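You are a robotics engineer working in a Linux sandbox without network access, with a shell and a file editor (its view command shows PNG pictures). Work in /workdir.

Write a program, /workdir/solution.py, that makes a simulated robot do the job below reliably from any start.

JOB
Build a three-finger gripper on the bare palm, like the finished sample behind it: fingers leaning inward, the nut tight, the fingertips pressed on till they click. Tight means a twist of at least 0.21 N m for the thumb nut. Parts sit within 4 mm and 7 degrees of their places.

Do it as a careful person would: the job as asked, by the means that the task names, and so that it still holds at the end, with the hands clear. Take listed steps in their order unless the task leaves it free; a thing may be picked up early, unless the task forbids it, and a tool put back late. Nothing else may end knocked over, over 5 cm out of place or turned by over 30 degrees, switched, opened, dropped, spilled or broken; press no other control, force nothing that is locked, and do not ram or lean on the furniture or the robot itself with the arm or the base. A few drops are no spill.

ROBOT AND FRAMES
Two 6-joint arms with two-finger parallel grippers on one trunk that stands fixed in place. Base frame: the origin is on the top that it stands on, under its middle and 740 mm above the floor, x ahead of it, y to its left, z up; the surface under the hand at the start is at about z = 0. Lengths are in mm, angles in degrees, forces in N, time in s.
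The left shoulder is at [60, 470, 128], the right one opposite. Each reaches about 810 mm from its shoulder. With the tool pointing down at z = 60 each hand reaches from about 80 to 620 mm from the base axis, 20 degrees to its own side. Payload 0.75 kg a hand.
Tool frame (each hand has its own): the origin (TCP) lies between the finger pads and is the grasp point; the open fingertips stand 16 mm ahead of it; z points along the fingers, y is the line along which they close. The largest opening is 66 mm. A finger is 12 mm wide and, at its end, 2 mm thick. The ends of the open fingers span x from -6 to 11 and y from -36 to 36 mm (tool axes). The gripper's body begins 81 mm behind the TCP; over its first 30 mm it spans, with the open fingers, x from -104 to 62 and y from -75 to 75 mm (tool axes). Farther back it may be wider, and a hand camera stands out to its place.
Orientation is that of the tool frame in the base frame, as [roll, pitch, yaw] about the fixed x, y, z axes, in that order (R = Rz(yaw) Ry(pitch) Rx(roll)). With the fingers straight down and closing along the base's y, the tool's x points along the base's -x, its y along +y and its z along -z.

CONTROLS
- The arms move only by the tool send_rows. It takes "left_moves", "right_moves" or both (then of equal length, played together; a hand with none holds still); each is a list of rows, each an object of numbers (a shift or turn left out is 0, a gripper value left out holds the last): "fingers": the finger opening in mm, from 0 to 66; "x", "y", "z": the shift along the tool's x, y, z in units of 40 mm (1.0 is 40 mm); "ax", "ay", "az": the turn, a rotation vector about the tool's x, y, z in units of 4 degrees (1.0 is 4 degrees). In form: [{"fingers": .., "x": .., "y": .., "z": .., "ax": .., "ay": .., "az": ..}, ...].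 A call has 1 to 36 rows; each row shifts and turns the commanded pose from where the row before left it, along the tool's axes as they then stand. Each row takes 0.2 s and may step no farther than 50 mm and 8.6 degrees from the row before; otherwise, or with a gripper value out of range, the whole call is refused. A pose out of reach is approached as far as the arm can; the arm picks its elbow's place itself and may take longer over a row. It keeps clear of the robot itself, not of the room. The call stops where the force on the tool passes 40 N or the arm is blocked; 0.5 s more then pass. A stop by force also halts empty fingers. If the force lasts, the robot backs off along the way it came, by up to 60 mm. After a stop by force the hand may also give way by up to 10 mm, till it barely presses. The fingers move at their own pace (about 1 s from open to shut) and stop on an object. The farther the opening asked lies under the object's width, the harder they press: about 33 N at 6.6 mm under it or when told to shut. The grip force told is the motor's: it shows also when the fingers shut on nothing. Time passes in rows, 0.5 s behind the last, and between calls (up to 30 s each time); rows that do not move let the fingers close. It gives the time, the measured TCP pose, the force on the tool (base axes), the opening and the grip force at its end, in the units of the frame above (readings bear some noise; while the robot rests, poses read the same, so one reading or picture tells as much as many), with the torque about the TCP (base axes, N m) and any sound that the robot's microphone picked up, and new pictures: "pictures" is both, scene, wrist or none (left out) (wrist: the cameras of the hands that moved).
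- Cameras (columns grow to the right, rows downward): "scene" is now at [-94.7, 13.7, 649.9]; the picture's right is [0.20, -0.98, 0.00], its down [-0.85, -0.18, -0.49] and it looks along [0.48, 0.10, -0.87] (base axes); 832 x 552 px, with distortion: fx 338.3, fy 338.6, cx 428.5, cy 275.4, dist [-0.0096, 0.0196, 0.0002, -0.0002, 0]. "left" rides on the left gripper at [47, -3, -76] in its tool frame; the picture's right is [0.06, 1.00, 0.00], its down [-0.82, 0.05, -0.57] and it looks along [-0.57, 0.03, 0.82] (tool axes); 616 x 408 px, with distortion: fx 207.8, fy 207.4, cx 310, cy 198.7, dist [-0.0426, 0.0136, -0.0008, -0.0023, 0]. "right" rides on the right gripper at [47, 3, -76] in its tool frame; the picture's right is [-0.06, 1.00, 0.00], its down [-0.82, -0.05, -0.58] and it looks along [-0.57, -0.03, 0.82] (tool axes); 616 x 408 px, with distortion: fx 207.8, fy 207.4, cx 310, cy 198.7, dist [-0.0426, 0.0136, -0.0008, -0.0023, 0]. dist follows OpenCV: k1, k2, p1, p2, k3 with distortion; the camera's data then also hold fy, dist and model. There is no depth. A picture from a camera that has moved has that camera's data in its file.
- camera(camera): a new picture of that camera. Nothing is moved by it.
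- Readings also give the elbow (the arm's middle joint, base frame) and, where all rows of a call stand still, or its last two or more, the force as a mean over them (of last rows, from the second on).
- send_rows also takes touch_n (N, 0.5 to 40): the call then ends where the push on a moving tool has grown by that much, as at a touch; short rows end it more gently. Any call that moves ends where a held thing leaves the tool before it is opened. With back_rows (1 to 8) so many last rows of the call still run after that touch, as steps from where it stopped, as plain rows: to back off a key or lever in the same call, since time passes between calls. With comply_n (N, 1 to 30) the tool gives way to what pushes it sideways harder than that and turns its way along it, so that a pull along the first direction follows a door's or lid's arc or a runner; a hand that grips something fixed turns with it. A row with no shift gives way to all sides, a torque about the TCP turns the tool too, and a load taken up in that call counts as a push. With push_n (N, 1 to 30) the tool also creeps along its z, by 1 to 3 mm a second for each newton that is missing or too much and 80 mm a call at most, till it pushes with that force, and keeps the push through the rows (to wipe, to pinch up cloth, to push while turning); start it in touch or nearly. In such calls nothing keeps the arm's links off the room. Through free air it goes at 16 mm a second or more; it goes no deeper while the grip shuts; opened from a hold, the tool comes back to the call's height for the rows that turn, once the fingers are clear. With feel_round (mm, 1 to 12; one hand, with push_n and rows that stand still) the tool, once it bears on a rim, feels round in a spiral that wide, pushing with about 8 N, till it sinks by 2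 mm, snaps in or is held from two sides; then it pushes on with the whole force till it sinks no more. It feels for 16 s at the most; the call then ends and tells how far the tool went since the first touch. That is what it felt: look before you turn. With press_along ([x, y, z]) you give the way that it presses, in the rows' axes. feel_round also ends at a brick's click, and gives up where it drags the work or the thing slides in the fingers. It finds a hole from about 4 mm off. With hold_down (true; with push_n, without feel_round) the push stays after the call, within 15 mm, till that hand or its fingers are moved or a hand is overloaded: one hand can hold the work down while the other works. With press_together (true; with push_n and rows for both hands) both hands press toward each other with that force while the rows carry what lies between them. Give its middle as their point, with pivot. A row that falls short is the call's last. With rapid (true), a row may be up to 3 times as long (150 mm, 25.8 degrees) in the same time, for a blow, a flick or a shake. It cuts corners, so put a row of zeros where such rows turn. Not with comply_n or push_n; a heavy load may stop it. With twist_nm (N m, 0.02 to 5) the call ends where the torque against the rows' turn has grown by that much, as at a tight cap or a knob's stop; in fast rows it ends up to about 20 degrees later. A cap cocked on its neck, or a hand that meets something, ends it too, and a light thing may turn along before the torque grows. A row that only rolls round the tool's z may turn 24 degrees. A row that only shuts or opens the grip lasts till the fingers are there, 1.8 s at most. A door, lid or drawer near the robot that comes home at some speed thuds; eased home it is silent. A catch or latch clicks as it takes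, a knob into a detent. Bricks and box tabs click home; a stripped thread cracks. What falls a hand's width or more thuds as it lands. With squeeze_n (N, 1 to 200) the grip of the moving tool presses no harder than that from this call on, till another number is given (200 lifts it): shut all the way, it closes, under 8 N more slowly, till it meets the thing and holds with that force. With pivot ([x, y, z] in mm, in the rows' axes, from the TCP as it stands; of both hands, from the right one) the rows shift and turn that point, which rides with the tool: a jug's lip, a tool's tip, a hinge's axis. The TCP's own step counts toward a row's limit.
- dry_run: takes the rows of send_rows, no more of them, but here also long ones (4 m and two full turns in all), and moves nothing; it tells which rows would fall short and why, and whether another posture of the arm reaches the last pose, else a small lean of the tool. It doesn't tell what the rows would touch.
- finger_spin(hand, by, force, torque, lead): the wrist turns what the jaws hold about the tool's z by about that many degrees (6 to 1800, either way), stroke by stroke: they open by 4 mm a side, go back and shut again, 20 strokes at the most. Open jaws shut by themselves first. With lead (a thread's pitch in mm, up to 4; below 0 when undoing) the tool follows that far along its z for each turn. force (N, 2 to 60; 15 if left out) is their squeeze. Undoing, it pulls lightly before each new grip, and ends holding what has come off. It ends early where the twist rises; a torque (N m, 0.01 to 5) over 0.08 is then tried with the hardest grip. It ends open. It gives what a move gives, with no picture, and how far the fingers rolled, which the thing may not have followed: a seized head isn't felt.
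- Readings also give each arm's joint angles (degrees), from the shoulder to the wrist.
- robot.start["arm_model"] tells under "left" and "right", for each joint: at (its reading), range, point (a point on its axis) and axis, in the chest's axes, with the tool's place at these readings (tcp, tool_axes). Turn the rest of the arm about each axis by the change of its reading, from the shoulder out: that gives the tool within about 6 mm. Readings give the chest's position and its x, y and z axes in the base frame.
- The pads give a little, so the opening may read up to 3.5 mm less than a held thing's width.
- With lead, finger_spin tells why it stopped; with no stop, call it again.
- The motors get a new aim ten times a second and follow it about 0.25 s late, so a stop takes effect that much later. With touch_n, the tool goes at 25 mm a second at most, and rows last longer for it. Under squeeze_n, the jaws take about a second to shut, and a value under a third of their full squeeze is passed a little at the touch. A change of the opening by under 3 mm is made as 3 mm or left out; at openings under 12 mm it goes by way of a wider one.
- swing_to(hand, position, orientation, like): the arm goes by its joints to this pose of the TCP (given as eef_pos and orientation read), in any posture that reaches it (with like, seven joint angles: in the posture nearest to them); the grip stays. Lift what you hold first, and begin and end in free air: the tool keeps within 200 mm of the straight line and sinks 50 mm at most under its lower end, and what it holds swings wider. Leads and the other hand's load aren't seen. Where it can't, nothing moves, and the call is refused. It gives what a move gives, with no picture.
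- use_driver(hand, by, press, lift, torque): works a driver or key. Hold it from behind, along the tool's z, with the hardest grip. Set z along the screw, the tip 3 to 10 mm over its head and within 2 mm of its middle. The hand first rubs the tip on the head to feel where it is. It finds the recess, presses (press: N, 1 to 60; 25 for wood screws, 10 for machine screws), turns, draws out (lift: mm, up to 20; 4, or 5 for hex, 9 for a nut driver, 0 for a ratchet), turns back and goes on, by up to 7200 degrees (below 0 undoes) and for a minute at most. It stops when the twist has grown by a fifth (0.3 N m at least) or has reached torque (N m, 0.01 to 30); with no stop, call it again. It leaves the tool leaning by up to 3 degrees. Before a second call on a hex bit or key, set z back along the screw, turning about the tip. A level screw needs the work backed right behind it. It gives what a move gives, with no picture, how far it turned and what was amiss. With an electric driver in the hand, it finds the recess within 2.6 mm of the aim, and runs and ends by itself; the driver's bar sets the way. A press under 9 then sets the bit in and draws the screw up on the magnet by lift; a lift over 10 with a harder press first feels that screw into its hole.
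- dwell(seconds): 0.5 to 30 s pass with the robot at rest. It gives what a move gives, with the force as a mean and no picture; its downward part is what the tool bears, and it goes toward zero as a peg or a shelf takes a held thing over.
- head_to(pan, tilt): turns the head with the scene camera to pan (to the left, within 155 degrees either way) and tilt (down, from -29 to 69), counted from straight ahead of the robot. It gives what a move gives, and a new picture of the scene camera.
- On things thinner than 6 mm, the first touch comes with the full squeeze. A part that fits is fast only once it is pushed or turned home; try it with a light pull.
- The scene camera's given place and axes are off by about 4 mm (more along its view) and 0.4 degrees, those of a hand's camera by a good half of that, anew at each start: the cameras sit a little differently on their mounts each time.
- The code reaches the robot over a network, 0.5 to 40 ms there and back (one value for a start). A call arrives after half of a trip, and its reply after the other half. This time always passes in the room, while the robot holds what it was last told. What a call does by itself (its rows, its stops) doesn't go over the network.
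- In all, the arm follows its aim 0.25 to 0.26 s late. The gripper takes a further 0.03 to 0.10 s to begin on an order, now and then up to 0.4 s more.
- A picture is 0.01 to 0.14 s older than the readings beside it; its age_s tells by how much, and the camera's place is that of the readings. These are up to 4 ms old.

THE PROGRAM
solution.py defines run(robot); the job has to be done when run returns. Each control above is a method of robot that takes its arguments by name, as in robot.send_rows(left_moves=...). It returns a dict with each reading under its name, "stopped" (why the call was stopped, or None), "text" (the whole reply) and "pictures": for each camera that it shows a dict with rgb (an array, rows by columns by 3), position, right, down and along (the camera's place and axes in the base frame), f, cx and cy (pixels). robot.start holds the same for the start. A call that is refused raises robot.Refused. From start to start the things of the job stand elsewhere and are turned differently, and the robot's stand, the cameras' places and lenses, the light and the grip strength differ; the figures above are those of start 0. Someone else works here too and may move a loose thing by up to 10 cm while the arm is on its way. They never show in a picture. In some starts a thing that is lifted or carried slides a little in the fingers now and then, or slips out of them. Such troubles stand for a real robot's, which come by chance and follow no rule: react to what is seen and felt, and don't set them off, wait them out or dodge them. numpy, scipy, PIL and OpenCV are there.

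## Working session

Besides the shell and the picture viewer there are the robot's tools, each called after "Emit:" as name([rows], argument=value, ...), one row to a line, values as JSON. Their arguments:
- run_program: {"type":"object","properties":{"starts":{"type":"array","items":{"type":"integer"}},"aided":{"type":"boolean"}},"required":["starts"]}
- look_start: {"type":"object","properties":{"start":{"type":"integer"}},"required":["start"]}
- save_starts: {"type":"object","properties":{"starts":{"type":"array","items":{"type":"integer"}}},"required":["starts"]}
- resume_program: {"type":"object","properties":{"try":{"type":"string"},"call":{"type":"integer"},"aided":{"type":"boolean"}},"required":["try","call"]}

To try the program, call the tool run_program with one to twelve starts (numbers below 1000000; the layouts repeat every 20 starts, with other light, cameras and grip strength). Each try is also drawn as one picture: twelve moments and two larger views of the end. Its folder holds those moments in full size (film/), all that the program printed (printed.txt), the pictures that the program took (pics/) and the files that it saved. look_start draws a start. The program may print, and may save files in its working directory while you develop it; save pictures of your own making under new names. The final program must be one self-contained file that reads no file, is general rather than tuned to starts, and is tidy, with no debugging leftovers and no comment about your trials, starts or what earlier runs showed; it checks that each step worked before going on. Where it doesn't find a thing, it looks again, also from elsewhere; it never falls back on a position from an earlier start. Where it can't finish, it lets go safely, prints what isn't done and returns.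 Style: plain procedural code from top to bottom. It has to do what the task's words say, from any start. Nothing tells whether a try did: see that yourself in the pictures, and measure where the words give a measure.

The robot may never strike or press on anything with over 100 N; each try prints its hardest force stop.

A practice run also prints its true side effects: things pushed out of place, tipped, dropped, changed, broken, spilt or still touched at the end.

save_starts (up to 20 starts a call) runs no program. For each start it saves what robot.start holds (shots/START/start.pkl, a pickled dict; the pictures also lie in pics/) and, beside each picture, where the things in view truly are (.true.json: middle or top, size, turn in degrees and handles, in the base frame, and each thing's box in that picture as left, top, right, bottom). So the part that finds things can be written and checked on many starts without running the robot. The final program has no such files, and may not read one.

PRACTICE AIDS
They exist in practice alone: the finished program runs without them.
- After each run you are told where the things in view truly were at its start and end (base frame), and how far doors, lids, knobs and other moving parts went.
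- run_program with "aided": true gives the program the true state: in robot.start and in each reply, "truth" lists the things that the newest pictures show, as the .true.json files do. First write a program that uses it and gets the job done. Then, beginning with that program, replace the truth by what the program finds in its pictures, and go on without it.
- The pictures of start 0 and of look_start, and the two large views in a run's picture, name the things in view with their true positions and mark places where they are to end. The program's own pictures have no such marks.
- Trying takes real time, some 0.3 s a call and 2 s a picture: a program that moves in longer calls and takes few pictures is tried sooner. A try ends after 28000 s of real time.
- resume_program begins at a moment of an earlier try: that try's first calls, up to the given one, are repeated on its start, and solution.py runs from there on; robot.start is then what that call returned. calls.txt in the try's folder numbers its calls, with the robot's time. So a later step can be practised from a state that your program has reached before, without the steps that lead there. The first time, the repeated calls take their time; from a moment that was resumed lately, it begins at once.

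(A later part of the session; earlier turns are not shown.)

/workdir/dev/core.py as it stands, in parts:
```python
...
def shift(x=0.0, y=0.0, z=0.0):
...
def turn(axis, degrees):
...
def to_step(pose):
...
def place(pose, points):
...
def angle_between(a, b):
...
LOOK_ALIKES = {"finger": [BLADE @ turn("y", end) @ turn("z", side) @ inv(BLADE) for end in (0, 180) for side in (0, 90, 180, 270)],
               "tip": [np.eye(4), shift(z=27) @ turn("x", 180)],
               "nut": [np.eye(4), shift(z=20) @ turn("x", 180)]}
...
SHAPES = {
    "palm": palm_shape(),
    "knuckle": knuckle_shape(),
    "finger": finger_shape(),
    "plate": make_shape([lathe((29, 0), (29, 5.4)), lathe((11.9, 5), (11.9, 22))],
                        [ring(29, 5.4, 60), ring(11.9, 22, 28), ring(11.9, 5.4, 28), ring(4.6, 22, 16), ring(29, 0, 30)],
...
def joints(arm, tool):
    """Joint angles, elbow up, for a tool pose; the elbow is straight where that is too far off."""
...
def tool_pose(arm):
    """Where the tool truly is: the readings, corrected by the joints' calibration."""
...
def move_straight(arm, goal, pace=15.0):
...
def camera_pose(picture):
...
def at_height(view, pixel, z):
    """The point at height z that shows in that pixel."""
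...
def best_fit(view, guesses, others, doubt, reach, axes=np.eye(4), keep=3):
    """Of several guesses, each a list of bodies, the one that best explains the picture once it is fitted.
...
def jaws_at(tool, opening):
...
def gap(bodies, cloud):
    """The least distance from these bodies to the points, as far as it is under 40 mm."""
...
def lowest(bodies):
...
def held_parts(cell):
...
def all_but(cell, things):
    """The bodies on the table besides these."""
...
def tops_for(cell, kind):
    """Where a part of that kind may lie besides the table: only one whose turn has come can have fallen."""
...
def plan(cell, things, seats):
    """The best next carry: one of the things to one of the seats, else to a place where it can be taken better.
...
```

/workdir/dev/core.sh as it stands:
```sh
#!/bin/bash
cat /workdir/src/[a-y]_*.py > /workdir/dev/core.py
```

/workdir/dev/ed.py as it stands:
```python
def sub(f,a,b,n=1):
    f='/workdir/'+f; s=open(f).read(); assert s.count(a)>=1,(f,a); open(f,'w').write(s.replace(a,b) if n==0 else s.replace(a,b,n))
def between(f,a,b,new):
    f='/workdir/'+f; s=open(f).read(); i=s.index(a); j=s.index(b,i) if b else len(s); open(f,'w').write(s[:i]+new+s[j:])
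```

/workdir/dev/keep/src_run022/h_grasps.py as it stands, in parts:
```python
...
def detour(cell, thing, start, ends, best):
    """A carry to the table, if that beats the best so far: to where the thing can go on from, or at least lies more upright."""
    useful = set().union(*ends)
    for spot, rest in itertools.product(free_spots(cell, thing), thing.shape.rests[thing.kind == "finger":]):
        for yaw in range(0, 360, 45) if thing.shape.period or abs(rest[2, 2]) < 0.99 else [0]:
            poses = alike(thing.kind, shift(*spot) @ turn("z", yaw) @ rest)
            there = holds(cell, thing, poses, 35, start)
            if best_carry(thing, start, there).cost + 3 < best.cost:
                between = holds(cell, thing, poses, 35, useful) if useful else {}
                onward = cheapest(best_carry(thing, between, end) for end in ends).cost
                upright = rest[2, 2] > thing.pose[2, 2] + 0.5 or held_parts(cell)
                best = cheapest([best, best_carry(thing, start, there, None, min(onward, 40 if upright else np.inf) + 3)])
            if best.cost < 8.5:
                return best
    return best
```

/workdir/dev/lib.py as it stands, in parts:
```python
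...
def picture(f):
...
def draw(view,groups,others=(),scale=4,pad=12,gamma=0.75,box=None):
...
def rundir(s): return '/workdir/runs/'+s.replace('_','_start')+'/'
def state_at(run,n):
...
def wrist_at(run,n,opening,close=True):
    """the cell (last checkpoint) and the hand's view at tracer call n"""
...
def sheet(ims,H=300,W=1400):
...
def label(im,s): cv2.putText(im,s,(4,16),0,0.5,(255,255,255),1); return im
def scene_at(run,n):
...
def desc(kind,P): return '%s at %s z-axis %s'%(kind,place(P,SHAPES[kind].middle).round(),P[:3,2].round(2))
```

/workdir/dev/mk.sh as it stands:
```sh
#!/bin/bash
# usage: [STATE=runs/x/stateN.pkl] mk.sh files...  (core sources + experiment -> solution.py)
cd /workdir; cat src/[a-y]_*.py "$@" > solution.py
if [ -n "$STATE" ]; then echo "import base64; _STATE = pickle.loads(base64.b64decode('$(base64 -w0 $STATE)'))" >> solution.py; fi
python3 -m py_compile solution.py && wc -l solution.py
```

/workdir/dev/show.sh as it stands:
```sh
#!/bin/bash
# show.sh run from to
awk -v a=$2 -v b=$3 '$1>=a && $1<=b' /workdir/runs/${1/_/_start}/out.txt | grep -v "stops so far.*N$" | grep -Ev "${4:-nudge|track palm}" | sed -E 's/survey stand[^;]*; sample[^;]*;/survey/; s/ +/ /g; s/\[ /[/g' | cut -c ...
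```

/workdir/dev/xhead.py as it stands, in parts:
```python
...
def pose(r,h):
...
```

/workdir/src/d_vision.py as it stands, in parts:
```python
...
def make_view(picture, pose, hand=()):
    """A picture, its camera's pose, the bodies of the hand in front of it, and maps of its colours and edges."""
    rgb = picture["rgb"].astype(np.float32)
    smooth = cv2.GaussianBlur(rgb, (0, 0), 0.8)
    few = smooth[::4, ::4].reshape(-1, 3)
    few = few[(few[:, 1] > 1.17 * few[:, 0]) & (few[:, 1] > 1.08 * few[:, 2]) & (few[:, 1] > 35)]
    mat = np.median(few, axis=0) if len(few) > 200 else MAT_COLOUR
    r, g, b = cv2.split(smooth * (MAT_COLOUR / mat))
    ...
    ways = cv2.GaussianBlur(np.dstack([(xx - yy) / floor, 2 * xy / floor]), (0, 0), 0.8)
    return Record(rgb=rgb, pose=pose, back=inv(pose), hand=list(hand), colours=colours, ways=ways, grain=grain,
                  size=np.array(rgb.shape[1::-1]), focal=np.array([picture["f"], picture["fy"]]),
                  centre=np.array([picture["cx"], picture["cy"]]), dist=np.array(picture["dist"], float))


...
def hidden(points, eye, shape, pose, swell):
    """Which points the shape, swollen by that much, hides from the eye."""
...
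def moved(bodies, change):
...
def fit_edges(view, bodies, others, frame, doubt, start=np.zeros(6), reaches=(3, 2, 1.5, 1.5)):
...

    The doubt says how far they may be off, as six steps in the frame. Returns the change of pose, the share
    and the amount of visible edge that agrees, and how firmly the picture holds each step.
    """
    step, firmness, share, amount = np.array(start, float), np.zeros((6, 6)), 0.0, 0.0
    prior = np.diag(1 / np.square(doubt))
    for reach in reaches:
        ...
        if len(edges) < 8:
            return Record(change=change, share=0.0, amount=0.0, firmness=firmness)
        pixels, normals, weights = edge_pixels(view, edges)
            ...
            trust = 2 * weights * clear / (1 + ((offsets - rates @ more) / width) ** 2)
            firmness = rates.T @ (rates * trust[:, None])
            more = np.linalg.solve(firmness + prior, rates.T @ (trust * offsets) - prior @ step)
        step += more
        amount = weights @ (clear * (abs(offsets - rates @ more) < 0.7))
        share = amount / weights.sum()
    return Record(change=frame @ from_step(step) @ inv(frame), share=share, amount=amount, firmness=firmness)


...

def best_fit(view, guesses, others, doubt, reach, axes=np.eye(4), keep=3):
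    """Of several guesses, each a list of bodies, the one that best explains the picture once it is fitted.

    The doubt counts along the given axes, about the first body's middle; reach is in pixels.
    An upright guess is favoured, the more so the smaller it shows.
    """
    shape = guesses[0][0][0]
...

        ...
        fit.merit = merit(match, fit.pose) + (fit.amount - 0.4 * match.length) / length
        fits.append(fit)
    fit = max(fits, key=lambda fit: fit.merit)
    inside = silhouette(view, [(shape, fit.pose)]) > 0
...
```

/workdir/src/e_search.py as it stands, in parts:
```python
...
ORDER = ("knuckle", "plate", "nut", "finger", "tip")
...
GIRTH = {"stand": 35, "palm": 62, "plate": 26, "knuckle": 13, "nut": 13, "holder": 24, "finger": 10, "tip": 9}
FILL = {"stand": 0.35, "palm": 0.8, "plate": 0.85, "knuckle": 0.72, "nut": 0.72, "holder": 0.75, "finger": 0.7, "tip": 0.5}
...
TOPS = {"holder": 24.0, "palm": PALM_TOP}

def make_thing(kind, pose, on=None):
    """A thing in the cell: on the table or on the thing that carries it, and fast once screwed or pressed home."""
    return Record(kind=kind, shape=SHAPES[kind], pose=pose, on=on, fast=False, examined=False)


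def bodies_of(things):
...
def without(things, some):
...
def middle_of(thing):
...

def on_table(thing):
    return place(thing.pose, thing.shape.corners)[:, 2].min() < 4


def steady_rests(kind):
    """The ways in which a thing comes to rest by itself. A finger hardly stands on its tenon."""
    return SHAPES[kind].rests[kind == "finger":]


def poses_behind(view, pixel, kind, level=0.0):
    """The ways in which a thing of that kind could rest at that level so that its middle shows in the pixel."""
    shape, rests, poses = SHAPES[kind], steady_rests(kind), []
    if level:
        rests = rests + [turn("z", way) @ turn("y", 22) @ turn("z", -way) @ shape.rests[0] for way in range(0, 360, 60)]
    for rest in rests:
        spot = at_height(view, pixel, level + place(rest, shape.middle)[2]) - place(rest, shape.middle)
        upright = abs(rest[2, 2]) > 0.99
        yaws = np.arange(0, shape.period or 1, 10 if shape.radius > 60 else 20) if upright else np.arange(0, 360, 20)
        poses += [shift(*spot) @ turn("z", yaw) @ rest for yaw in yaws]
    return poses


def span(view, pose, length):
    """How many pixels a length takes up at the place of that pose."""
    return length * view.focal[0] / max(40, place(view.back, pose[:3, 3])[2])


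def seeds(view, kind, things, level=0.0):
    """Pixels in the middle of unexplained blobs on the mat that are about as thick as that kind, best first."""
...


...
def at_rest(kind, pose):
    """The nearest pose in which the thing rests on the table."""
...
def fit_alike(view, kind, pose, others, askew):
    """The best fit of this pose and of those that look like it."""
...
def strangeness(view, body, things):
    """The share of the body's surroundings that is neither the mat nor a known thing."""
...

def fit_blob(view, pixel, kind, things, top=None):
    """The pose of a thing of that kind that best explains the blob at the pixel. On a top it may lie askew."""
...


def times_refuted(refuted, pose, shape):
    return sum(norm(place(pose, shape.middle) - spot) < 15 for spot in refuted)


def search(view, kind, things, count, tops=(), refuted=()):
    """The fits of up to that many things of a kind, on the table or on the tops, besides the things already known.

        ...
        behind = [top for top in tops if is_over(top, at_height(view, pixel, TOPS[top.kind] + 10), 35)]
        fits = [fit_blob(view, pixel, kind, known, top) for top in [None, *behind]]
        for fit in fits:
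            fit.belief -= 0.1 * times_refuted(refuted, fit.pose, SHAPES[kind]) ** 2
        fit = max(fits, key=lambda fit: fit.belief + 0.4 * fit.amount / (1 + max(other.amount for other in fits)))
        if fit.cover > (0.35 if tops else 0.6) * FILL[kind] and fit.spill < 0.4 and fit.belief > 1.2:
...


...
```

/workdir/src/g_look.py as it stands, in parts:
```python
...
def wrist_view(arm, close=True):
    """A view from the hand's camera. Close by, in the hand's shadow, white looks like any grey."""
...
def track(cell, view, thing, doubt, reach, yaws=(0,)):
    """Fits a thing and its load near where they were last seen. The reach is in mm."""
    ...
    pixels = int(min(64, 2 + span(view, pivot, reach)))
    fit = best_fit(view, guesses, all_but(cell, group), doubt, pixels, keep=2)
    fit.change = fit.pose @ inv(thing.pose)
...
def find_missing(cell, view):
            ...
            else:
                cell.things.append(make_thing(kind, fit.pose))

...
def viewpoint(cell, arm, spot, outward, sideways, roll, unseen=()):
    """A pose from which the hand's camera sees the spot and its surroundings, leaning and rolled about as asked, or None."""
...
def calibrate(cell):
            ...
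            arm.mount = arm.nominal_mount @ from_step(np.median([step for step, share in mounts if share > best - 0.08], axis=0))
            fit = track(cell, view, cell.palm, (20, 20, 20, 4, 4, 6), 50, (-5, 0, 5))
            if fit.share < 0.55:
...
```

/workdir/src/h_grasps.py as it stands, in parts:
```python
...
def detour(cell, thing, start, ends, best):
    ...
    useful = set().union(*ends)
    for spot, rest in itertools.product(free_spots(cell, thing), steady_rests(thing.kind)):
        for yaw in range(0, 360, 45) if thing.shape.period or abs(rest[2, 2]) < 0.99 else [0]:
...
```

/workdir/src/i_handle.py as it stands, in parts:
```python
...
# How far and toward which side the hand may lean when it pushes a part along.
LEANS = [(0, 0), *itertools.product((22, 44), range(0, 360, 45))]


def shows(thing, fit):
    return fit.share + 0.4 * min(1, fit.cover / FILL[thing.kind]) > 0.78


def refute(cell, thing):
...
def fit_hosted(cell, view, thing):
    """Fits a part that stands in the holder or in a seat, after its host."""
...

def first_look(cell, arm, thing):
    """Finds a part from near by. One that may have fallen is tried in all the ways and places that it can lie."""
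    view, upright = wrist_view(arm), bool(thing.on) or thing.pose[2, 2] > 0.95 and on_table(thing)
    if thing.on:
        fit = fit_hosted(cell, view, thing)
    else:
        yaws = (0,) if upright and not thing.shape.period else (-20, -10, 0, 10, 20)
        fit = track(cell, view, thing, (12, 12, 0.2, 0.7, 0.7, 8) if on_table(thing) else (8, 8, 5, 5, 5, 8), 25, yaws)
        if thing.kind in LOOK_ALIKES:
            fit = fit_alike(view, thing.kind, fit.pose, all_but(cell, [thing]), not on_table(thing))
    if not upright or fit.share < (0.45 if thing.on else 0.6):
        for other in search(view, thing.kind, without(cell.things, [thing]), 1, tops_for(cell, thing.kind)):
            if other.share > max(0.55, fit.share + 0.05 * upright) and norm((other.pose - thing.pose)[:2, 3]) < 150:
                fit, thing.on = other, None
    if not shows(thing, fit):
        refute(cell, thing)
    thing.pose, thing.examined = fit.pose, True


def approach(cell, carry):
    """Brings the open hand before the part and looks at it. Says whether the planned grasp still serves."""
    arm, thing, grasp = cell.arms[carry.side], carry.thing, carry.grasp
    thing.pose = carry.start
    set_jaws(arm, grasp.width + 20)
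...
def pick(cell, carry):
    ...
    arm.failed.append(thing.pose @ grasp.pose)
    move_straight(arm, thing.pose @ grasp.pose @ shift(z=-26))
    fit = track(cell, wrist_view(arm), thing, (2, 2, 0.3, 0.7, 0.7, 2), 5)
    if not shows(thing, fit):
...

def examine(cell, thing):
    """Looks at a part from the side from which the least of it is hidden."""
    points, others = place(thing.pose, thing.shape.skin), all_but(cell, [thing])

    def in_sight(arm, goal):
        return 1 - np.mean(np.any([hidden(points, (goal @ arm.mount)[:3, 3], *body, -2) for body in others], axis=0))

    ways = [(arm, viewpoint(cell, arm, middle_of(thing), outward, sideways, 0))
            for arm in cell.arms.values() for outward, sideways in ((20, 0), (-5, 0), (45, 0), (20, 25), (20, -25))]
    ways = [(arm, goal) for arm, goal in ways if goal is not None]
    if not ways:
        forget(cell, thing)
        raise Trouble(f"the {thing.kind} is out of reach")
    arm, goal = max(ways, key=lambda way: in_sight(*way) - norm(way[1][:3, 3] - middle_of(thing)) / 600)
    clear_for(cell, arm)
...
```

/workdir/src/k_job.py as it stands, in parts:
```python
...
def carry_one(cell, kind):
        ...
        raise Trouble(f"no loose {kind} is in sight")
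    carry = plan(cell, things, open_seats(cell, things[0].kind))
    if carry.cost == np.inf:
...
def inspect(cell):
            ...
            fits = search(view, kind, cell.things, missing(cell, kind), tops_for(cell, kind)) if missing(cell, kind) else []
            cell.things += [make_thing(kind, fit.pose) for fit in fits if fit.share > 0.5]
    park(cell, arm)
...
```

```bash
cd /workdir; export OMP_NUM_THREADS=1 OPENBLAS_NUM_THREADS=1; cat > /tmp/e.py <<'E'
from ed import *
between('src/e_search.py','def on_table(thing):','def span(view','''def on_table(thing):
    """Whether the thing rests on the table alone, and neither leans nor lies on something."""
    rest = at_rest(thing.kind, thing.pose)
    return abs((middle_of(thing) - place(rest, thing.shape.middle))[2]) < 4 and angle_between(rest[:3, 2], thing.pose[:3, 2]) < 7


def leanings(kind):
    """Ways in which a part may lean on something, with its lowest corner at the height 0."""
    ways, tilts = (0, 90, 180) if kind == "knuckle" else (0,), (25, 45, 60, 78) if kind == "finger" else (22, 45)
    poses = [turn("y", tilt) @ turn("z", way) for way in ways for tilt in tilts]
    return [shift(z=-lowest([(SHAPES[kind], pose)])) @ pose for pose in poses]


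def poses_behind(view, pixel, shape, rests, level):
    """The poses, in one of these rests at that level, in which the shape's middle shows in the pixel."""
    poses = []
    for rest in rests:
        middle = place(rest, shape.middle)
        spot = at_height(view, pixel, level + middle[2])
        yaws = np.arange(0, shape.period or 1, 10 if shape.radius > 60 else 20) if abs(rest[2, 2]) > 0.99 else range(0, 360, 20)
        poses += [shift(*spot) @ turn("z", yaw) @ shift(*-middle) @ rest for yaw in yaws]
    return poses


''')
between('src/e_search.py','def fit_blob(','def times_refuted','''def fit_blob(view, pixel, kind, things, top=None, askew=False):
    """The pose of a thing of that kind, on the table or the top, that best explains the blob at the pixel.

    One that is askew must be borne by something.
    """
    shape, others = SHAPES[kind], bodies_of(without(things, [top]))
    rests = (shape.rests if top or not askew else []) + (leanings(kind) if askew else [])
    poses = poses_behind(view, pixel, shape, rests, TOPS[top.kind] if top else 0)
    reach = min(60, 4 + int(span(view, poses[0], max(shape.radius / 2, shape.radius - GIRTH[kind]))))
    doubt = (15, 15, 8, 8, 8, 12) if askew else (15, 15, 0.5, 0.3, 0.3, 12)
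    fit = best_fit(view, [[(shape, pose)] for pose in poses], others, doubt, reach, keep=8 if askew else 5)
    if kind in LOOK_ALIKES:
        fit = fit_alike(view, kind, fit.pose, others, askew)
    fit.belief = min(1, fit.cover / FILL[kind]) - fit.spill + fit.share - 0.15 * askew
    fit.belief -= max(0, strangeness(view, (shape, fit.pose), things) - 0.3) if kind in ORDER else 0
    borne = gap(bodies_of(things), place(fit.pose, shape.skin)) < 10 and lowest([(shape, fit.pose)]) > -10
    if gap(bodies_of(things), place(fit.pose, shape.middle)[None]) < 0 or askew and not borne:
        fit.belief = 0
    return fit


''')
sub('src/e_search.py','''        fits = [fit_blob(view, pixel, kind, known, top) for top in [None, *behind]]
''','''        fits = [fit_blob(view, pixel, kind, known)] + [fit_blob(view, pixel, kind, known, top, True) for top in behind]
        if tops and gap(bodies_of(known), at_height(view, pixel, 20)[None]) < SHAPES[kind].radius:
            fits.append(fit_blob(view, pixel, kind, known, None, True))
''')
sub('src/h_grasps.py','steady_rests(thing.kind)','thing.shape.rests[thing.kind == "finger":]')
E
PYTHONPATH=dev python3 /tmp/e.py; cd dev; ./core.sh; cat > t_lean.py <<'E'
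from lib import *
cases=[('023_140',430,0),('023_140',433,38),('023_140',441,38),('023_140',444,38),('023_140',477,38),('023_150',409,0),('023_150',412,38),('023_145',399,0),('023_145',402,38),('023_145',423,38),('023_145',467,38),('023_145',481,0),('023_145',493,38),('023_145',496,38),('023_145',499,38),('023_145',505,38),('023_145',509,38),('023_140',541,0),('023_140',552,66),('023_140',568,66)]
ims=[]
for run,n,op in cases:
    if op: cell,arm,v=wrist_at(run,n,op)
    else: cell,v=scene_at(run,n)
    cell.things=[t for t in cell.things if t.kind!='finger' or t.on]
    t0=time.time(); fits=search(v,'finger',cell.things,1,tops_for(cell,'finger'))
    print(run,n,[(desc('finger',f.pose),'share %.2f belief %.2f'%(f.share,f.belief)) for f in fits],'%.1fs'%(time.time()-t0),flush=True)
    if fits: ims.append(label(draw(v,[[(SHAPES['finger'],fits[0].pose)]],bodies_of(cell.things),scale=300,pad=15),'%s %d'%(run[4:],n)))
sheet(ims,H=260)
E
python3 t_lean.py
```

```text
023_140 430 [('finger at [ 434. -173.   12.] z-axis [-0.5   0.86  0.09]', 'share 0.77 belief 1.76')] 1.4s
023_140 433 [] 7.2s
023_140 441 [] 2.4s
023_140 444 [] 4.4s
023_140 477 [] 8.6s
023_150 409 [('finger at [ 404. -193.   49.] z-axis [-0. -0.  1.]', 'share 0.89 belief 1.71')] 1.3s
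023_150 412 [('finger at [ 406. -190.   49.] z-axis [-0. -0.  1.]', 'share 0.85 belief 1.85')] 1.9s
023_145 399 [('finger at [ 362. -173.   45.] z-axis [-0.15  0.38  0.91]', 'share 0.71 belief 1.56')] 2.3s
023_145 402 [('finger at [ 358. -164.   51.] z-axis [ 0.17 -0.51 -0.84]', 'share 0.75 belief 1.60')] 3.0s
023_145 423 [('finger at [ 366. -179.   45.] z-axis [-0.09  0.57  0.82]', 'share 0.68 belief 1.53')] 4.2s
023_145 467 [('finger at [ 365. -175.   43.] z-axis [-0.18  0.68  0.71]', 'share 0.64 belief 1.39')] 3.0s
023_145 481 [('finger at [ 362. -180.   44.] z-axis [-0.23  0.49  0.84]', 'share 0.63 belief 1.48')] 2.4s
023_145 493 [('finger at [ 365. -179.   41.] z-axis [-0.13  0.49  0.86]', 'share 0.73 belief 1.58')] 1.7s
023_145 496 [('finger at [ 364. -178.   49.] z-axis [-0.14  0.7   0.7 ]', 'share 0.81 belief 1.65')] 2.8s
023_145 499 [('finger at [ 363. -168.   45.] z-axis [ 0.11 -0.67 -0.74]', 'share 0.80 belief 1.62')] 2.0s
023_145 505 [('finger at [ 364. -176.   38.] z-axis [-0.13  0.72  0.68]', 'share 0.80 belief 1.54')] 3.6s
023_145 509 [('finger at [ 366. -185.   41.] z-axis [-0.12  0.62  0.78]', 'share 0.80 belief 1.63')] 3.5s
023_140 541 [('finger at [286. -81.  94.] z-axis [0.15 0.91 0.39]', 'share 0.86 belief 1.71')] 2.2s
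023_140 552 [] 2.6s
023_140 568 [] 2.7s
```

View /tmp/m.png

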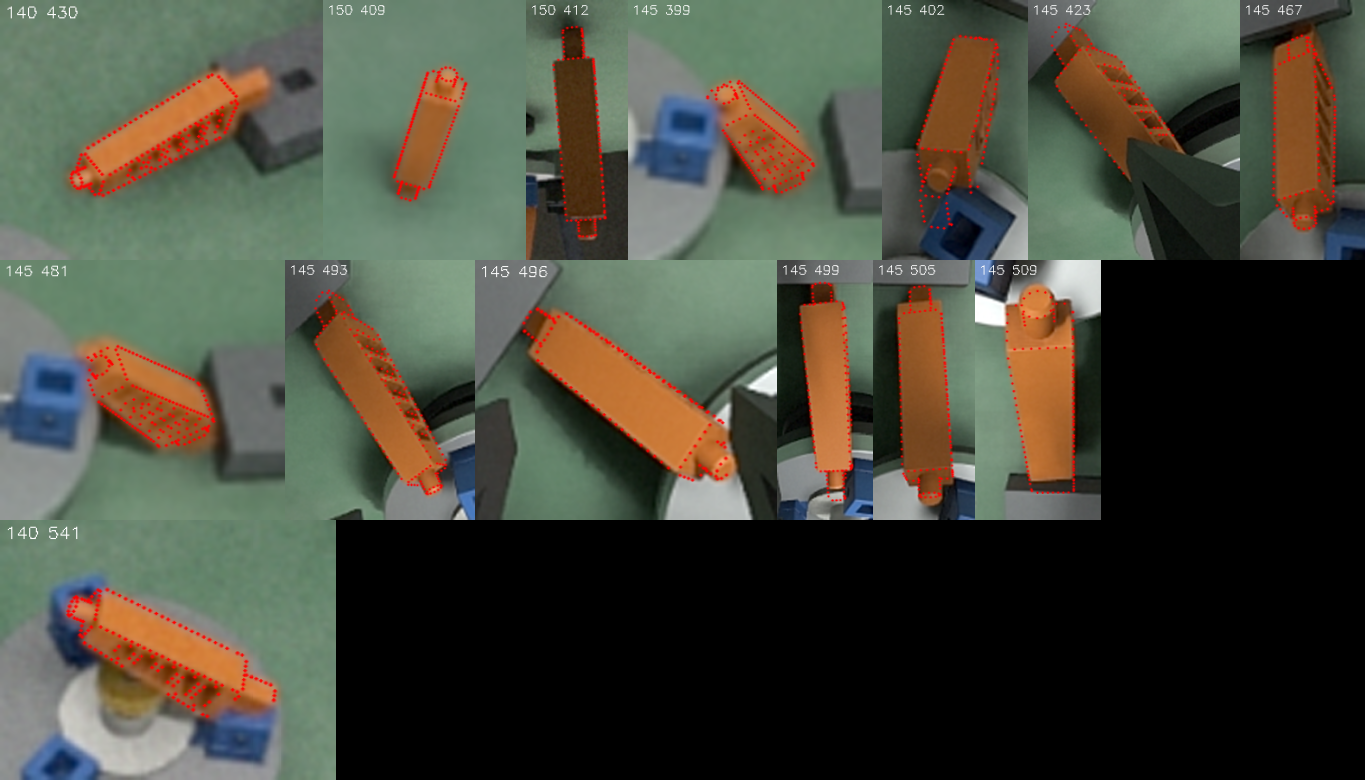

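```bash
cd /workdir/dev; export OMP_NUM_THREADS=1 OPENBLAS_NUM_THREADS=1; cat > /tmp/t.py <<'E'
import sys; sys.path.insert(0,'/workdir/dev')
from lib import *
V={}
cell,V[481]=scene_at('023_145',481)
for n in (493,496,499,505,509): cell,arm,V[n]=wrist_at('023_145',n,38)
cell.things=[t for t in cell.things if t.kind!='finger' or t.on]; others=bodies_of(cell.things); S=SHAPES['finger']
def agreement(view,body,others):
    fit=best_fit(view,[[body]],others,(2,2,2,1.5,1.5,1.5),2+int(min(10,span(view,body[1],4))))
    step=to_step(shift(*-place(body[1],body[0].middle))@fit.change@shift(*place(body[1],body[0].middle)))
    return fit.share, norm(step[:3]), norm(step[3:]), min(1,fit.cover/.7)-fit.spill
for n in (496,499,505):
    f=search(V[n],'finger',cell.things,1,tops_for(cell,'finger'))[0]
    P=[f.pose@c for c in LOOK_ALIKES['finger']]
    for p in P:
        g=best_fit(V[n],[[(S,p)]],others,(6,6,5,5,5,6),10)
        print(n,g.pose[:3,2].round(2),g.pose[:3,0].round(1),'m %.2f s %.2f'%(g.merit,g.share),' | '.join('%.2f %.0f %.0f %.2f'%agreement(V[m],(S,g.pose),others) for m in V if m!=n))
E
python3 /tmp/t.py
```

```text
496 [-0.14  0.7   0.7 ] [-0.   0.7 -0.7] m 1.73 s 0.84 0.46 4 1 0.97 | 0.54 3 2 0.98 | 0.60 1 1 0.92 | 0.53 4 1 0.98 | 0.64 3 2 0.96
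496 [-0.31  0.52  0.8 ] [-0.9 -0.2 -0.2] m 1.00 s 0.32 0.36 4 1 0.94 | 0.34 5 3 0.96 | 0.26 3 1 0.92 | 0.31 5 2 0.96 | 0.22 5 2 0.79
496 [-0.12  0.47  0.87] [ 0.1 -0.9  0.5] m 1.84 s 0.83 0.63 6 2 1.00 | 0.63 4 2 1.00 | 0.70 2 0 0.99 | 0.56 7 3 0.99 | 0.68 4 2 0.99
496 [0.04 0.58 0.81] [ 1. -0. -0.] m 1.01 s 0.30 0.32 4 1 0.88 | 0.34 4 2 0.98 | 0.26 4 1 0.95 | 0.27 3 1 0.99 | 0.26 3 3 0.92
496 [ 0.14 -0.75 -0.65] [ 0.  -0.7  0.8] m 1.58 s 0.68 0.36 4 1 0.89 | 0.48 3 2 0.98 | 0.71 1 1 0.98 | 0.60 2 2 0.99 | 0.55 1 1 0.97
496 [-0.06 -0.63 -0.78] [-1.  -0.   0.1] m 0.48 s 0.28 0.28 3 1 0.62 | 0.33 4 1 0.98 | 0.25 4 1 0.97 | 0.23 4 2 0.95 | 0.23 2 1 0.89
496 [ 0.12 -0.45 -0.88] [-0.1  0.9 -0.5] m 1.54 s 0.67 0.42 5 1 0.94 | 0.38 5 1 1.00 | 0.57 5 1 0.99 | 0.57 2 1 0.96 | 0.63 2 1 0.98
496 [ 0.29 -0.56 -0.78] [0.9 0.3 0.2] m 0.69 s 0.30 0.36 3 0 0.90 | 0.34 1 2 0.94 | 0.28 4 1 0.94 | 0.24 2 1 0.92 | 0.21 2 1 0.76
499 [ 0.12 -0.67 -0.73] [-0.1  0.7 -0.7] m 1.81 s 0.76 0.58 2 1 1.00 | 0.57 2 1 0.96 | 0.73 3 1 0.99 | 0.82 2 1 0.96 | 0.87 4 1 0.99
499 [ 0.29 -0.8  -0.53] [1.  0.3 0.1] m 1.01 s 0.34 0.29 1 1 0.97 | 0.38 2 1 0.94 | 0.41 2 3 0.95 | 0.43 1 2 0.90 | 0.40 1 1 0.85
499 [ 0.16 -0.85 -0.51] [ 0.1 -0.5  0.9] m 1.80 s 0.75 0.56 5 1 1.00 | 0.59 4 3 0.97 | 0.72 5 2 1.00 | 0.85 5 1 0.94 | 0.79 7 1 0.97
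499 [-0.05 -0.81 -0.59] [-1.  -0.   0.1] m 0.95 s 0.34 0.40 3 1 0.96 | 0.33 3 2 0.94 | 0.38 4 4 0.92 | 0.25 2 1 0.93 | 0.27 3 1 0.88
499 [-0.1   0.63  0.77] [ 0.1 -0.8  0.6] m 1.65 s 0.78 0.69 2 2 1.00 | 0.77 2 2 1.00 | 0.77 2 1 1.00 | 0.85 2 1 1.00 | 0.71 4 0 0.99
499 [0.03 0.79 0.61] [ 1.   0.  -0.1] m 0.60 s 0.28 0.43 3 1 0.99 | 0.34 3 0 0.97 | 0.37 3 3 0.90 | 0.28 2 1 0.91 | 0.29 2 1 0.94
499 [-0.14  0.83  0.54] [-0.1  0.5 -0.8] m 1.60 s 0.74 0.62 2 2 1.00 | 0.62 3 1 0.99 | 0.67 1 1 1.00 | 0.78 3 1 1.00 | 0.75 2 2 0.99
499 [-0.32  0.73  0.6 ] [-0.9 -0.3 -0.1] m 0.51 s 0.22 0.44 2 1 1.00 | 0.35 4 0 0.95 | 0.31 3 2 0.93 | 0.22 2 1 0.94 | 0.23 2 1 0.91
505 [-0.13  0.72  0.68] [-0.1  0.7 -0.7] m 1.74 s 0.80 0.56 1 1 0.99 | 0.58 3 3 0.97 | 0.76 2 2 0.99 | 0.75 2 1 0.95 | 0.60 2 1 0.93
505 [-0.29  0.53  0.8 ] [-0.9 -0.3 -0.2] m 0.84 s 0.24 0.48 2 1 0.92 | 0.39 1 2 0.97 | 0.28 1 2 0.94 | 0.30 4 2 0.97 | 0.22 3 1 0.75
505 [-0.08  0.46  0.88] [ 0.2 -0.9  0.5] m 1.74 s 0.76 0.60 1 2 0.97 | 0.64 2 3 1.00 | 0.75 1 1 0.96 | 0.71 3 1 0.95 | 0.73 3 3 0.92
505 [0.05 0.6  0.8 ] [ 1.   0.1 -0.1] m 0.82 s 0.27 0.45 1 2 0.92 | 0.41 1 2 0.96 | 0.40 1 3 0.89 | 0.32 5 2 0.94 | 0.31 2 1 0.89
505 [ 0.14 -0.8  -0.59] [ 0.1 -0.6  0.8] m 1.59 s 0.68 0.51 3 1 0.99 | 0.54 4 3 0.98 | 0.60 2 1 0.98 | 0.61 5 2 0.98 | 0.50 3 1 0.93
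505 [-0.08 -0.61 -0.79] [-1.  -0.1  0.2] m 0.37 s 0.22 0.27 3 1 0.95 | 0.28 2 1 0.91 | 0.32 6 3 0.95 | 0.32 1 1 0.91 | 0.19 3 1 0.89
505 [ 0.08 -0.47 -0.88] [-0.2  0.9 -0.5] m 1.52 s 0.62 0.42 1 1 0.94 | 0.51 4 2 0.87 | 0.53 1 1 0.95 | 0.51 5 2 0.89 | 0.44 4 2 0.84
505 [ 0.28 -0.57 -0.77] [0.9 0.3 0.1] m 0.47 s 0.22 0.45 2 0 0.97 | 0.29 3 2 0.97 | 0.30 4 1 0.97 | 0.29 4 1 0.91 | 0.22 4 2 0.94
```

```bash
cd /workdir; export OMP_NUM_THREADS=1 OPENBLAS_NUM_THREADS=1; dev/show.sh 023_143 195 400 "nudge|track|lower|back_off|line_up|survey|seatfit|TROUBLE in approach|grip|roll|let_go|mount|pick" 150 | head -30; dev/show.sh 023_148 43 300 "nudge|track|lower|back_off|line_up|survey|seatfit|TROUBLE in approach|grip|let_go|mount|pick" 150 | head -44; H=230 python3 dev/pic.py 023_143:202:340,120,560,300 023_143:216 023_143:f22:first 023_143:309 023_143:329 023_143:351 023_149:824:400,100,700,300 023_148:55 023_148:f055 023_148:f16:first 023_148:f20:first
```

```text
195 TROUBLE in TEST : drop nut [266. -27. 168.]
204 inspect
213 look_around
213 plan nut left pitch 15 w 29.6 cost 2.16 from [561.7 330.42 -0. ] to [272.51 -42.99 80.56] seat tilt 0>1 1.3s real 328s
216 TROUBLE in first_look : the nut is not where it was seen
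223 inspect
232 look_around
246 plan nut right pitch 15 w 29.6 cost 5.5 from [259.22 -11.75 56.68] to [272.49 -42.93 80.1 ] seat tilt 24>1 1.5s real 386s
249 first nut share 0.47 [262. -23. 71.] tilt 19
309 TROUBLE in check_seated : the nut does not sit in its seat
317 inspect
326 look_around
326 tighten
329 TROUBLE in see_nut : the nut is not on the stud
336 inspect
345 look_around
348 TROUBLE in plan : nothing
348 examine
351 TROUBLE in first_look : the nut is not where it was seen
358 inspect
367 look_around
370 TROUBLE in plan : nothing
370 examine
373 first nut share 0.86 [271. -46. 92.] tilt 15
373 plan nut right pitch 0 w 29.6 cost 0.39 from [272.84 -44.71 84.6 ] to [272.76 -42.95 80.18] seat tilt 15>1 0.9s real 579s
376 first nut share 0.83 [272. -46. 98.] tilt 21
398 SEATED nut None
398 tighten
 43 TROUBLE in TEST : drop knuckle [275. -1. 148.]
 50 plan knuckle left pitch 0 w 24.2 cost 0.7 from [193.91 190.9 -0.23] to [287.57 90.78 46. ] seat tilt 0>0 1.6s real 105s
 53 first knuckle share 0.95 [190. 184. 19.] tilt 0
 60 plan knuckle left pitch 0 w 24.2 cost 0.62 from [220.2 250.92 -0.23] to [287.57 90.78 46. ] seat tilt 0>0 1.8s real 124s
 63 first knuckle share 0.91 [215. 244. 19.] tilt 0
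 88 SEATED knuckle None
 88 plan knuckle right pitch 15 w 24.2 cost 3.23 from [231.19 -89.35 -0.21] to [208.47 62.35 46.12] seat tilt 0>1 1.1s real 158s
 92 first knuckle share 0.94 [232. -83. 19.] tilt 1
116 SEATED knuckle None
116 TROUBLE in plan : nothing
116 examine
120 first knuckle share 0.72 [266. 32. 84.] tilt 96
120 plan knuckle left pitch -75 w 24.0 cost 16.25 from [270.48 12.8 77.96] to [146.01 -60. 5.75] RELAY tilt 96>30 5.7s real 220s
123 first knuckle share 0.89 [283. -36. 12.] tilt 90
123 TROUBLE in plan : nothing
123 shove
129 TROUBLE in shove : the knuckle had to be pushed clear
134 plan knuckle left pitch 0 w 24.0 cost 0.77 from [270.86 23.3 60.62] to [273.25 7.49 46.88] seat tilt 17>0 0.6s real 252s
137 first knuckle share 0.60 [268. 23. 69.] tilt 120
137 plan knuckle left pitch 90 w 24.0 cost 25.89 from [268.6 11.07 85.47] to [151.81 -60. 19.59] RELAY tilt 120>45 8.5s real 272s
140 first knuckle share 0.77 [266. 29. 67.] tilt 118
140 plan knuckle right pitch 120 w 24.0 cost 31.77 from [269.61 16.55 82.49] to [153.41 -73.41 24.06] RELAY tilt 118>60 6.0s real 288s
144 first knuckle share 0.90 [266. 30. 67.] tilt 98
152 put_down
159 plan knuckle left pitch 0 w 24.0 cost 0.66 from [144.75 -63.9 -0.2 ] to [273.25 7.49 46.88] seat tilt 0>0 0.7s real 315s
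164 first knuckle share 0.75 [117. -33. 14.] tilt 122
164 plan knuckle right pitch 120 w 24.0 cost 35.76 from [125.68 -41.93 30.39] to [159.06 -60. 26.9 ] RELAY tilt 122>75 5.8s real 332s
168 first knuckle share 0.99 [118. -36. 13.] tilt 121
177 put_down
183 plan knuckle right pitch 105 w 24.0 cost 26.8 from [150.94 -59.49 29.75] to [156.26 -60. 24.06] RELAY tilt 121>60 7.0s real 366s
186 first knuckle share 0.80 [118. -59. 13.] tilt 121
194 put_down
201 plan knuckle right pitch 0 w 24.2 cost 0.76 from [143.42 -59.21 -0.2 ] to [273.25 7.49 46.88] seat tilt 0>0 0.7s real 392s
204 first knuckle share 0.87 [109. -58. 13.] tilt 122
204 plan knuckle right pitch 120 w 24.0 cost 35.67 from [120.73 -58.43 29.6 ] to [159.06 -60. 26.9 ] RELAY tilt 122>75 6.9s real 405s
207 first knuckle share 0.78 [108. -59. 13.] tilt 121
216 put_down
222 plan knuckle right pitch 105 w 24.0 cost 26.8 from [151.36 -59.23 29.75] to [156.26 -60. 24.06] RELAY tilt 121>60 6.7s real 433s
225 first knuckle share 0.86 [122. -60. 13.] tilt 121
234 put_down
241 plan knuckle right pitch 0 w 24.2 cost 0.76 from [144.36 -59.3 -0.2 ] to [273.25 7.49 46.88] seat tilt 0>0 0.7s real 455s
244 first knuckle share 0.84 [111. -55. 13.] tilt 121
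244 plan knuckle right pitch 120 w 24.0 cost 36.65 from [123.05 -55.91 29.55] to [159.06 -60. 26.9 ] RELAY tilt 121>75 6.8s real 467s
247 first knuckle share 0.79 [111. -56. 13.] tilt 121
023_143:202:340,120,560,300 234_scene.png 202
023_143:216 249_left.png 216
023_143:309 348_right.png 309
023_143:329 370_right.png 329
023_143:351 393_right.png 351
023_149:824:400,100,700,300 879_scene.png 824
023_148:55 071_left.png 55
```

View /tmp/m.png

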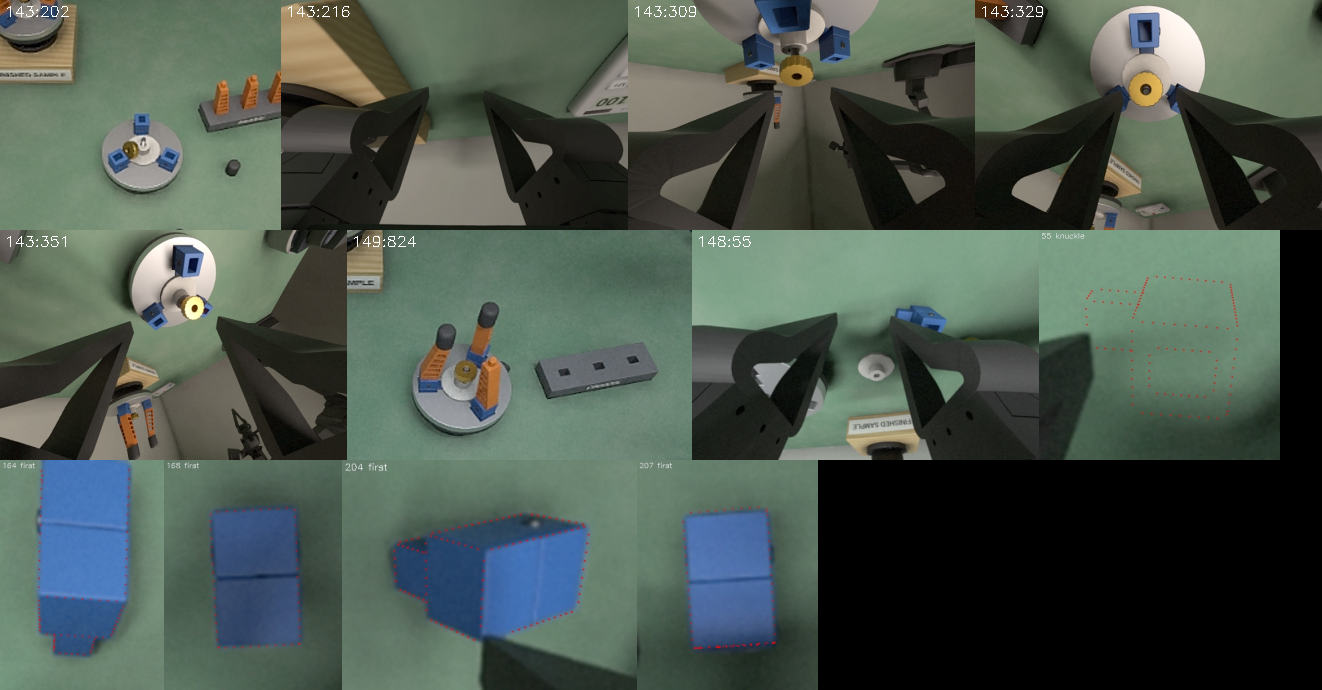

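```bash
cd /workdir; export OMP_NUM_THREADS=1 OPENBLAS_NUM_THREADS=1; cat > /tmp/e.py <<'E'
from ed import *
sub('src/d_vision.py','''    return Record(rgb=rgb, pose=pose, back=inv(pose), hand=list(hand), colours=colours, ways=ways, grain=grain,
''','''    return Record(rgb=rgb, pose=pose, back=inv(pose), hand=list(hand), colours=colours, ways=ways, grain=grain, earlier=[],
''')
sub('src/d_vision.py','''    The doubt says how far they may be off, as six steps in the frame. Returns the change of pose, the share
    and the amount of visible edge that agrees, and how firmly the picture holds each step.
    """
    step, firmness, share, amount = np.array(start, float), np.zeros((6, 6)), 0.0, 0.0
''','''    The doubt says how far they may be off, as six steps in the frame. Returns the change of pose, and the share
    and the amount of visible edge that agrees.
    """
    step, share, amount = np.array(start, float), 0.0, 0.0
''')
sub('src/d_vision.py','amount=0.0, firmness=firmness)','amount=0.0)')
sub('src/d_vision.py','amount=amount, firmness=firmness)','amount=amount)')
sub('src/d_vision.py','''            firmness = rates.T @ (rates * trust[:, None])
            more = np.linalg.solve(firmness + prior, rates.T @ (trust * offsets) - prior @ step)
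''','''            more = np.linalg.solve(rates.T @ (rates * trust[:, None]) + prior, rates.T @ (trust * offsets) - prior @ step)
''')
sub('src/d_vision.py','''def best_fit(view, guesses''','''def span(view, pose, length):
    """How many pixels a length takes up at the place of that pose."""
    return length * view.focal[0] / max(40, place(view.back, pose[:3, 3])[2])


def best_fit(view, guesses''')
between('src/e_search.py','def span(view','def seeds(','')
sub('src/d_vision.py','''    An upright guess is favoured, the more so the smaller it shows.
''','''    An upright guess is favoured, the more so the smaller it shows, and so is one that the earlier views bear out.
''')
sub('src/d_vision.py','''        fits.append(fit)
    fit = max(''','''        fit.support = sum(best_fit(earlier, [moved(bodies, fit.change)], others, (2, 2, 2, 1.5, 1.5, 1.5),
                                   2 + int(min(10, span(earlier, fit.pose, 4)))).share for earlier in view.earlier)
        fit.merit += fit.support
        fits.append(fit)
    fit = max(''')
sub('src/e_search.py','fit = max(fits, key=lambda fit: fit.belief + 0.4 * fit.amount / (1 + max(other.amount for other in fits)))','''most = 1 + max(fit.amount for fit in fits)
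        fit = max(fits, key=lambda fit: fit.belief + (fit.belief > 0) * (fit.support + 0.4 * fit.amount / most))''')
sub('src/e_search.py','''def make_thing(kind, pose, on=None):
    """A thing in the cell: on the table or on the thing that carries it, and fast once screwed or pressed home."""
    return Record(kind=kind, shape=SHAPES[kind], pose=pose, on=on, fast=False, examined=False)
''','''def make_thing(kind, pose, on=None, views=()):
    """A thing in the cell: on the table or on the thing that carries it, and fast once screwed or pressed home.

    Its views are those that have shown it since it last moved.
    """
    return Record(kind=kind, shape=SHAPES[kind], pose=pose, on=on, views=list(views), fast=False, examined=False)
''')
sub('src/e_search.py','''def leanings(kind):''','''def has_fallen(thing):
    return not thing.on and not (thing.pose[2, 2] > 0.95 and on_table(thing))


def leanings(kind):''')
between('src/i_handle.py','def first_look(','def approach(','''def first_look(cell, arm, thing):
    """Finds a part from near by. One that may have fallen is tried in all the ways and places that it can lie."""
    view, fallen = wrist_view(arm), has_fallen(thing)
    both = Record(**{**vars(view), "earlier": thing.views[-3:] if fallen else []})
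    if thing.on:
        fit = fit_hosted(cell, view, thing)
    else:
        yaws = (-20, -10, 0, 10, 20) if fallen or thing.shape.period else (0,)
        fit = track(cell, both, thing, (12, 12, 0.2, 0.7, 0.7, 8) if on_table(thing) else (8, 8, 5, 5, 5, 8), 25, yaws)
        if thing.kind in LOOK_ALIKES:
            fit = fit_alike(both, thing.kind, fit.pose, all_but(cell, [thing]), not on_table(thing))
    if fallen or fit.share < (0.45 if thing.on else 0.6):
        for other in search(both, thing.kind, without(cell.things, [thing]), 1, tops_for(cell, thing.kind)):
            better = other.share + other.support > fit.share + fit.support + 0.05 * (not fallen) or not shows(thing, fit)
            if better and other.share > 0.55 and norm((other.pose - thing.pose)[:2, 3]) < 150:
                fit, thing.on = other, None
    if not shows(thing, fit):
        refute(cell, thing)
    thing.pose, thing.examined = fit.pose, True
    thing.views.append(view)


''')
sub('src/i_handle.py','''    move_straight(arm, thing.pose @ grasp.pose @ shift(z=-26))
''','''    thing.views.clear()
    move_straight(arm, thing.pose @ grasp.pose @ shift(z=-26))
''')
between('src/i_handle.py','def examine(','    ways = [(arm, goal) for','''def examine(cell, thing):
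    """Looks at a part from where the least of it is hidden and, if it isn't round, its profile shows."""
    points, others = place(thing.pose, thing.shape.skin), all_but(cell, [thing])

    def merit(arm, goal):
        eye = (goal @ arm.mount)[:3, 3]
        ray = middle_of(thing) - eye
        covered = np.mean(np.any([hidden(points, eye, *body, -2) for body in others], axis=0))
        return 0.6 * bool(thing.shape.period) * abs(ray @ thing.pose[:3, 1]) / norm(ray) - covered - norm(ray) / 600

    ways = [(arm, viewpoint(cell, arm, middle_of(thing), outward, sideways, roll))
            for arm in cell.arms.values() for outward, sideways, roll in VIEWPOINTS]
''')
sub('src/i_handle.py','max(ways, key=lambda way: in_sight(*way) - norm(way[1][:3, 3] - middle_of(thing)) / 600)','max(ways, key=lambda way: merit(*way))')
sub('src/i_handle.py','''LEANS = [(0, 0)''','''LEANS = [(0, 0)''')
sub('src/i_handle.py','''

def shows(thing''','''# How the hand may lean outward and sideways, and roll, for a look at a part.
VIEWPOINTS = [(20, 0, 0), (-5, 0, 0), (45, 0, 0), (20, 25, 0), (20, -25, 0), (10, 20, 80), (10, -20, -80)]


def shows(thing''')
sub('src/k_job.py','''    carry = plan(cell, things''','''    for thing in without(things, held_parts(cell)):
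        if has_fallen(thing) and not thing.examined:
            examine(cell, thing)
            return
    carry = plan(cell, things''')
sub('src/g_look.py','cell.things.append(make_thing(kind, fit.pose))','cell.things.append(make_thing(kind, fit.pose, views=[view]))')
sub('src/k_job.py','[make_thing(kind, fit.pose) for fit in fits if fit.share > 0.5]','[make_thing(kind, fit.pose, views=[view]) for fit in fits if fit.share > 0.5]')
E
PYTHONPATH=dev python3 /tmp/e.py; cd dev; ./core.sh; cat > /tmp/t.py <<'E'
import sys; sys.path.insert(0,'/workdir/dev')
from lib import *
for n in (810,824,833,842):
    cell,v=scene_at('023_149',n)
    cell.things=[t for t in cell.things if t.kind!='tip' or t.on]
    fits=search(v,'tip',cell.things,2,tops_for(cell,'tip'))
    print(n,[(desc('tip',f.pose),'share %.2f cover %.2f spill %.2f belief %.2f'%(f.share,f.cover,f.spill,f.belief)) for f in fits])
cell,arm,v=wrist_at('023_150',50,66) if 0 else (None,None,None)
d=rundir('023_150'); cell=state_at('023_150',60); arm=cell.arms['right']
c=picture(d+'pics/027_right.png'); arm.bias=np.zeros(6); arm.read=camera_pose(c)@inv(arm.nominal_mount); arm.q=joints(arm,arm.read)
v=make_view(c,tool_pose(arm)@arm.mount,jaws_at(tool_pose(arm),66)); cell.things=[t for t in cell.things]
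for yaws in ((-5,0,5),(-10,-5,0,5,10),range(-12,13,3)):
    f=track(cell,v,cell.palm,(20,20,20,4,4,6),50,yaws); print(yaws,f.share,to_step(f.change)[3:])
E
python3 /tmp/t.py
```

```text
810 [('tip at [ 141. -283.   13.] z-axis [-0.  0.  1.]', 'share 0.95 cover 0.52 spill 0.00 belief 1.95'), ('tip at [ 123. -144.   13.] z-axis [0. 0. 1.]', 'share 0.91 cover 0.58 spill 0.00 belief 1.91')]
824 []
833 []
842 []
(-5, 0, 5) 0.8209036103397074 [-4.38  1.38  2.45]
(-10, -5, 0, 5, 10) 0.8209036103397074 [-4.38  1.38  2.45]
range(-12, 13, 3) 0.8209036103397074 [-4.38  1.38  2.45]
```

```bash
cd /workdir; export OMP_NUM_THREADS=1 OPENBLAS_NUM_THREADS=1; cat > /tmp/e.py <<'E'
from ed import *
sub('src/g_look.py','doubt, pixels, keep=2)','doubt, pixels)')
sub('src/g_look.py','50, (-5, 0, 5))','50, range(-8, 9, 4))')
E
PYTHONPATH=dev python3 /tmp/e.py; cd dev; ./core.sh; ls ../runs/023_start*/pics/00[4-8]_scene.png | sed 's/^/ /' | tr -d '\n' > /tmp/l2.txt; echo $(cat /tmp/list.txt | sed 's/runs\//..\/runs\//g; s/\.\.\/\.\.\//..\//g') $(cat /tmp/l2.txt) > /tmp/list.txt; timeout 560 python3 t_scene.py $(cat /tmp/list.txt) | grep -v "s $"
```

```text
../runs/016_start6/pics/006_scene.png 3.2s finger !!56/0/90
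../runs/020_start126/pics/006_scene.png 3.2s finger !!59/1/90
```

```bash
cd /workdir; dev/mk.sh dev/x_trace.py
```

```text
2106 solution.py
```

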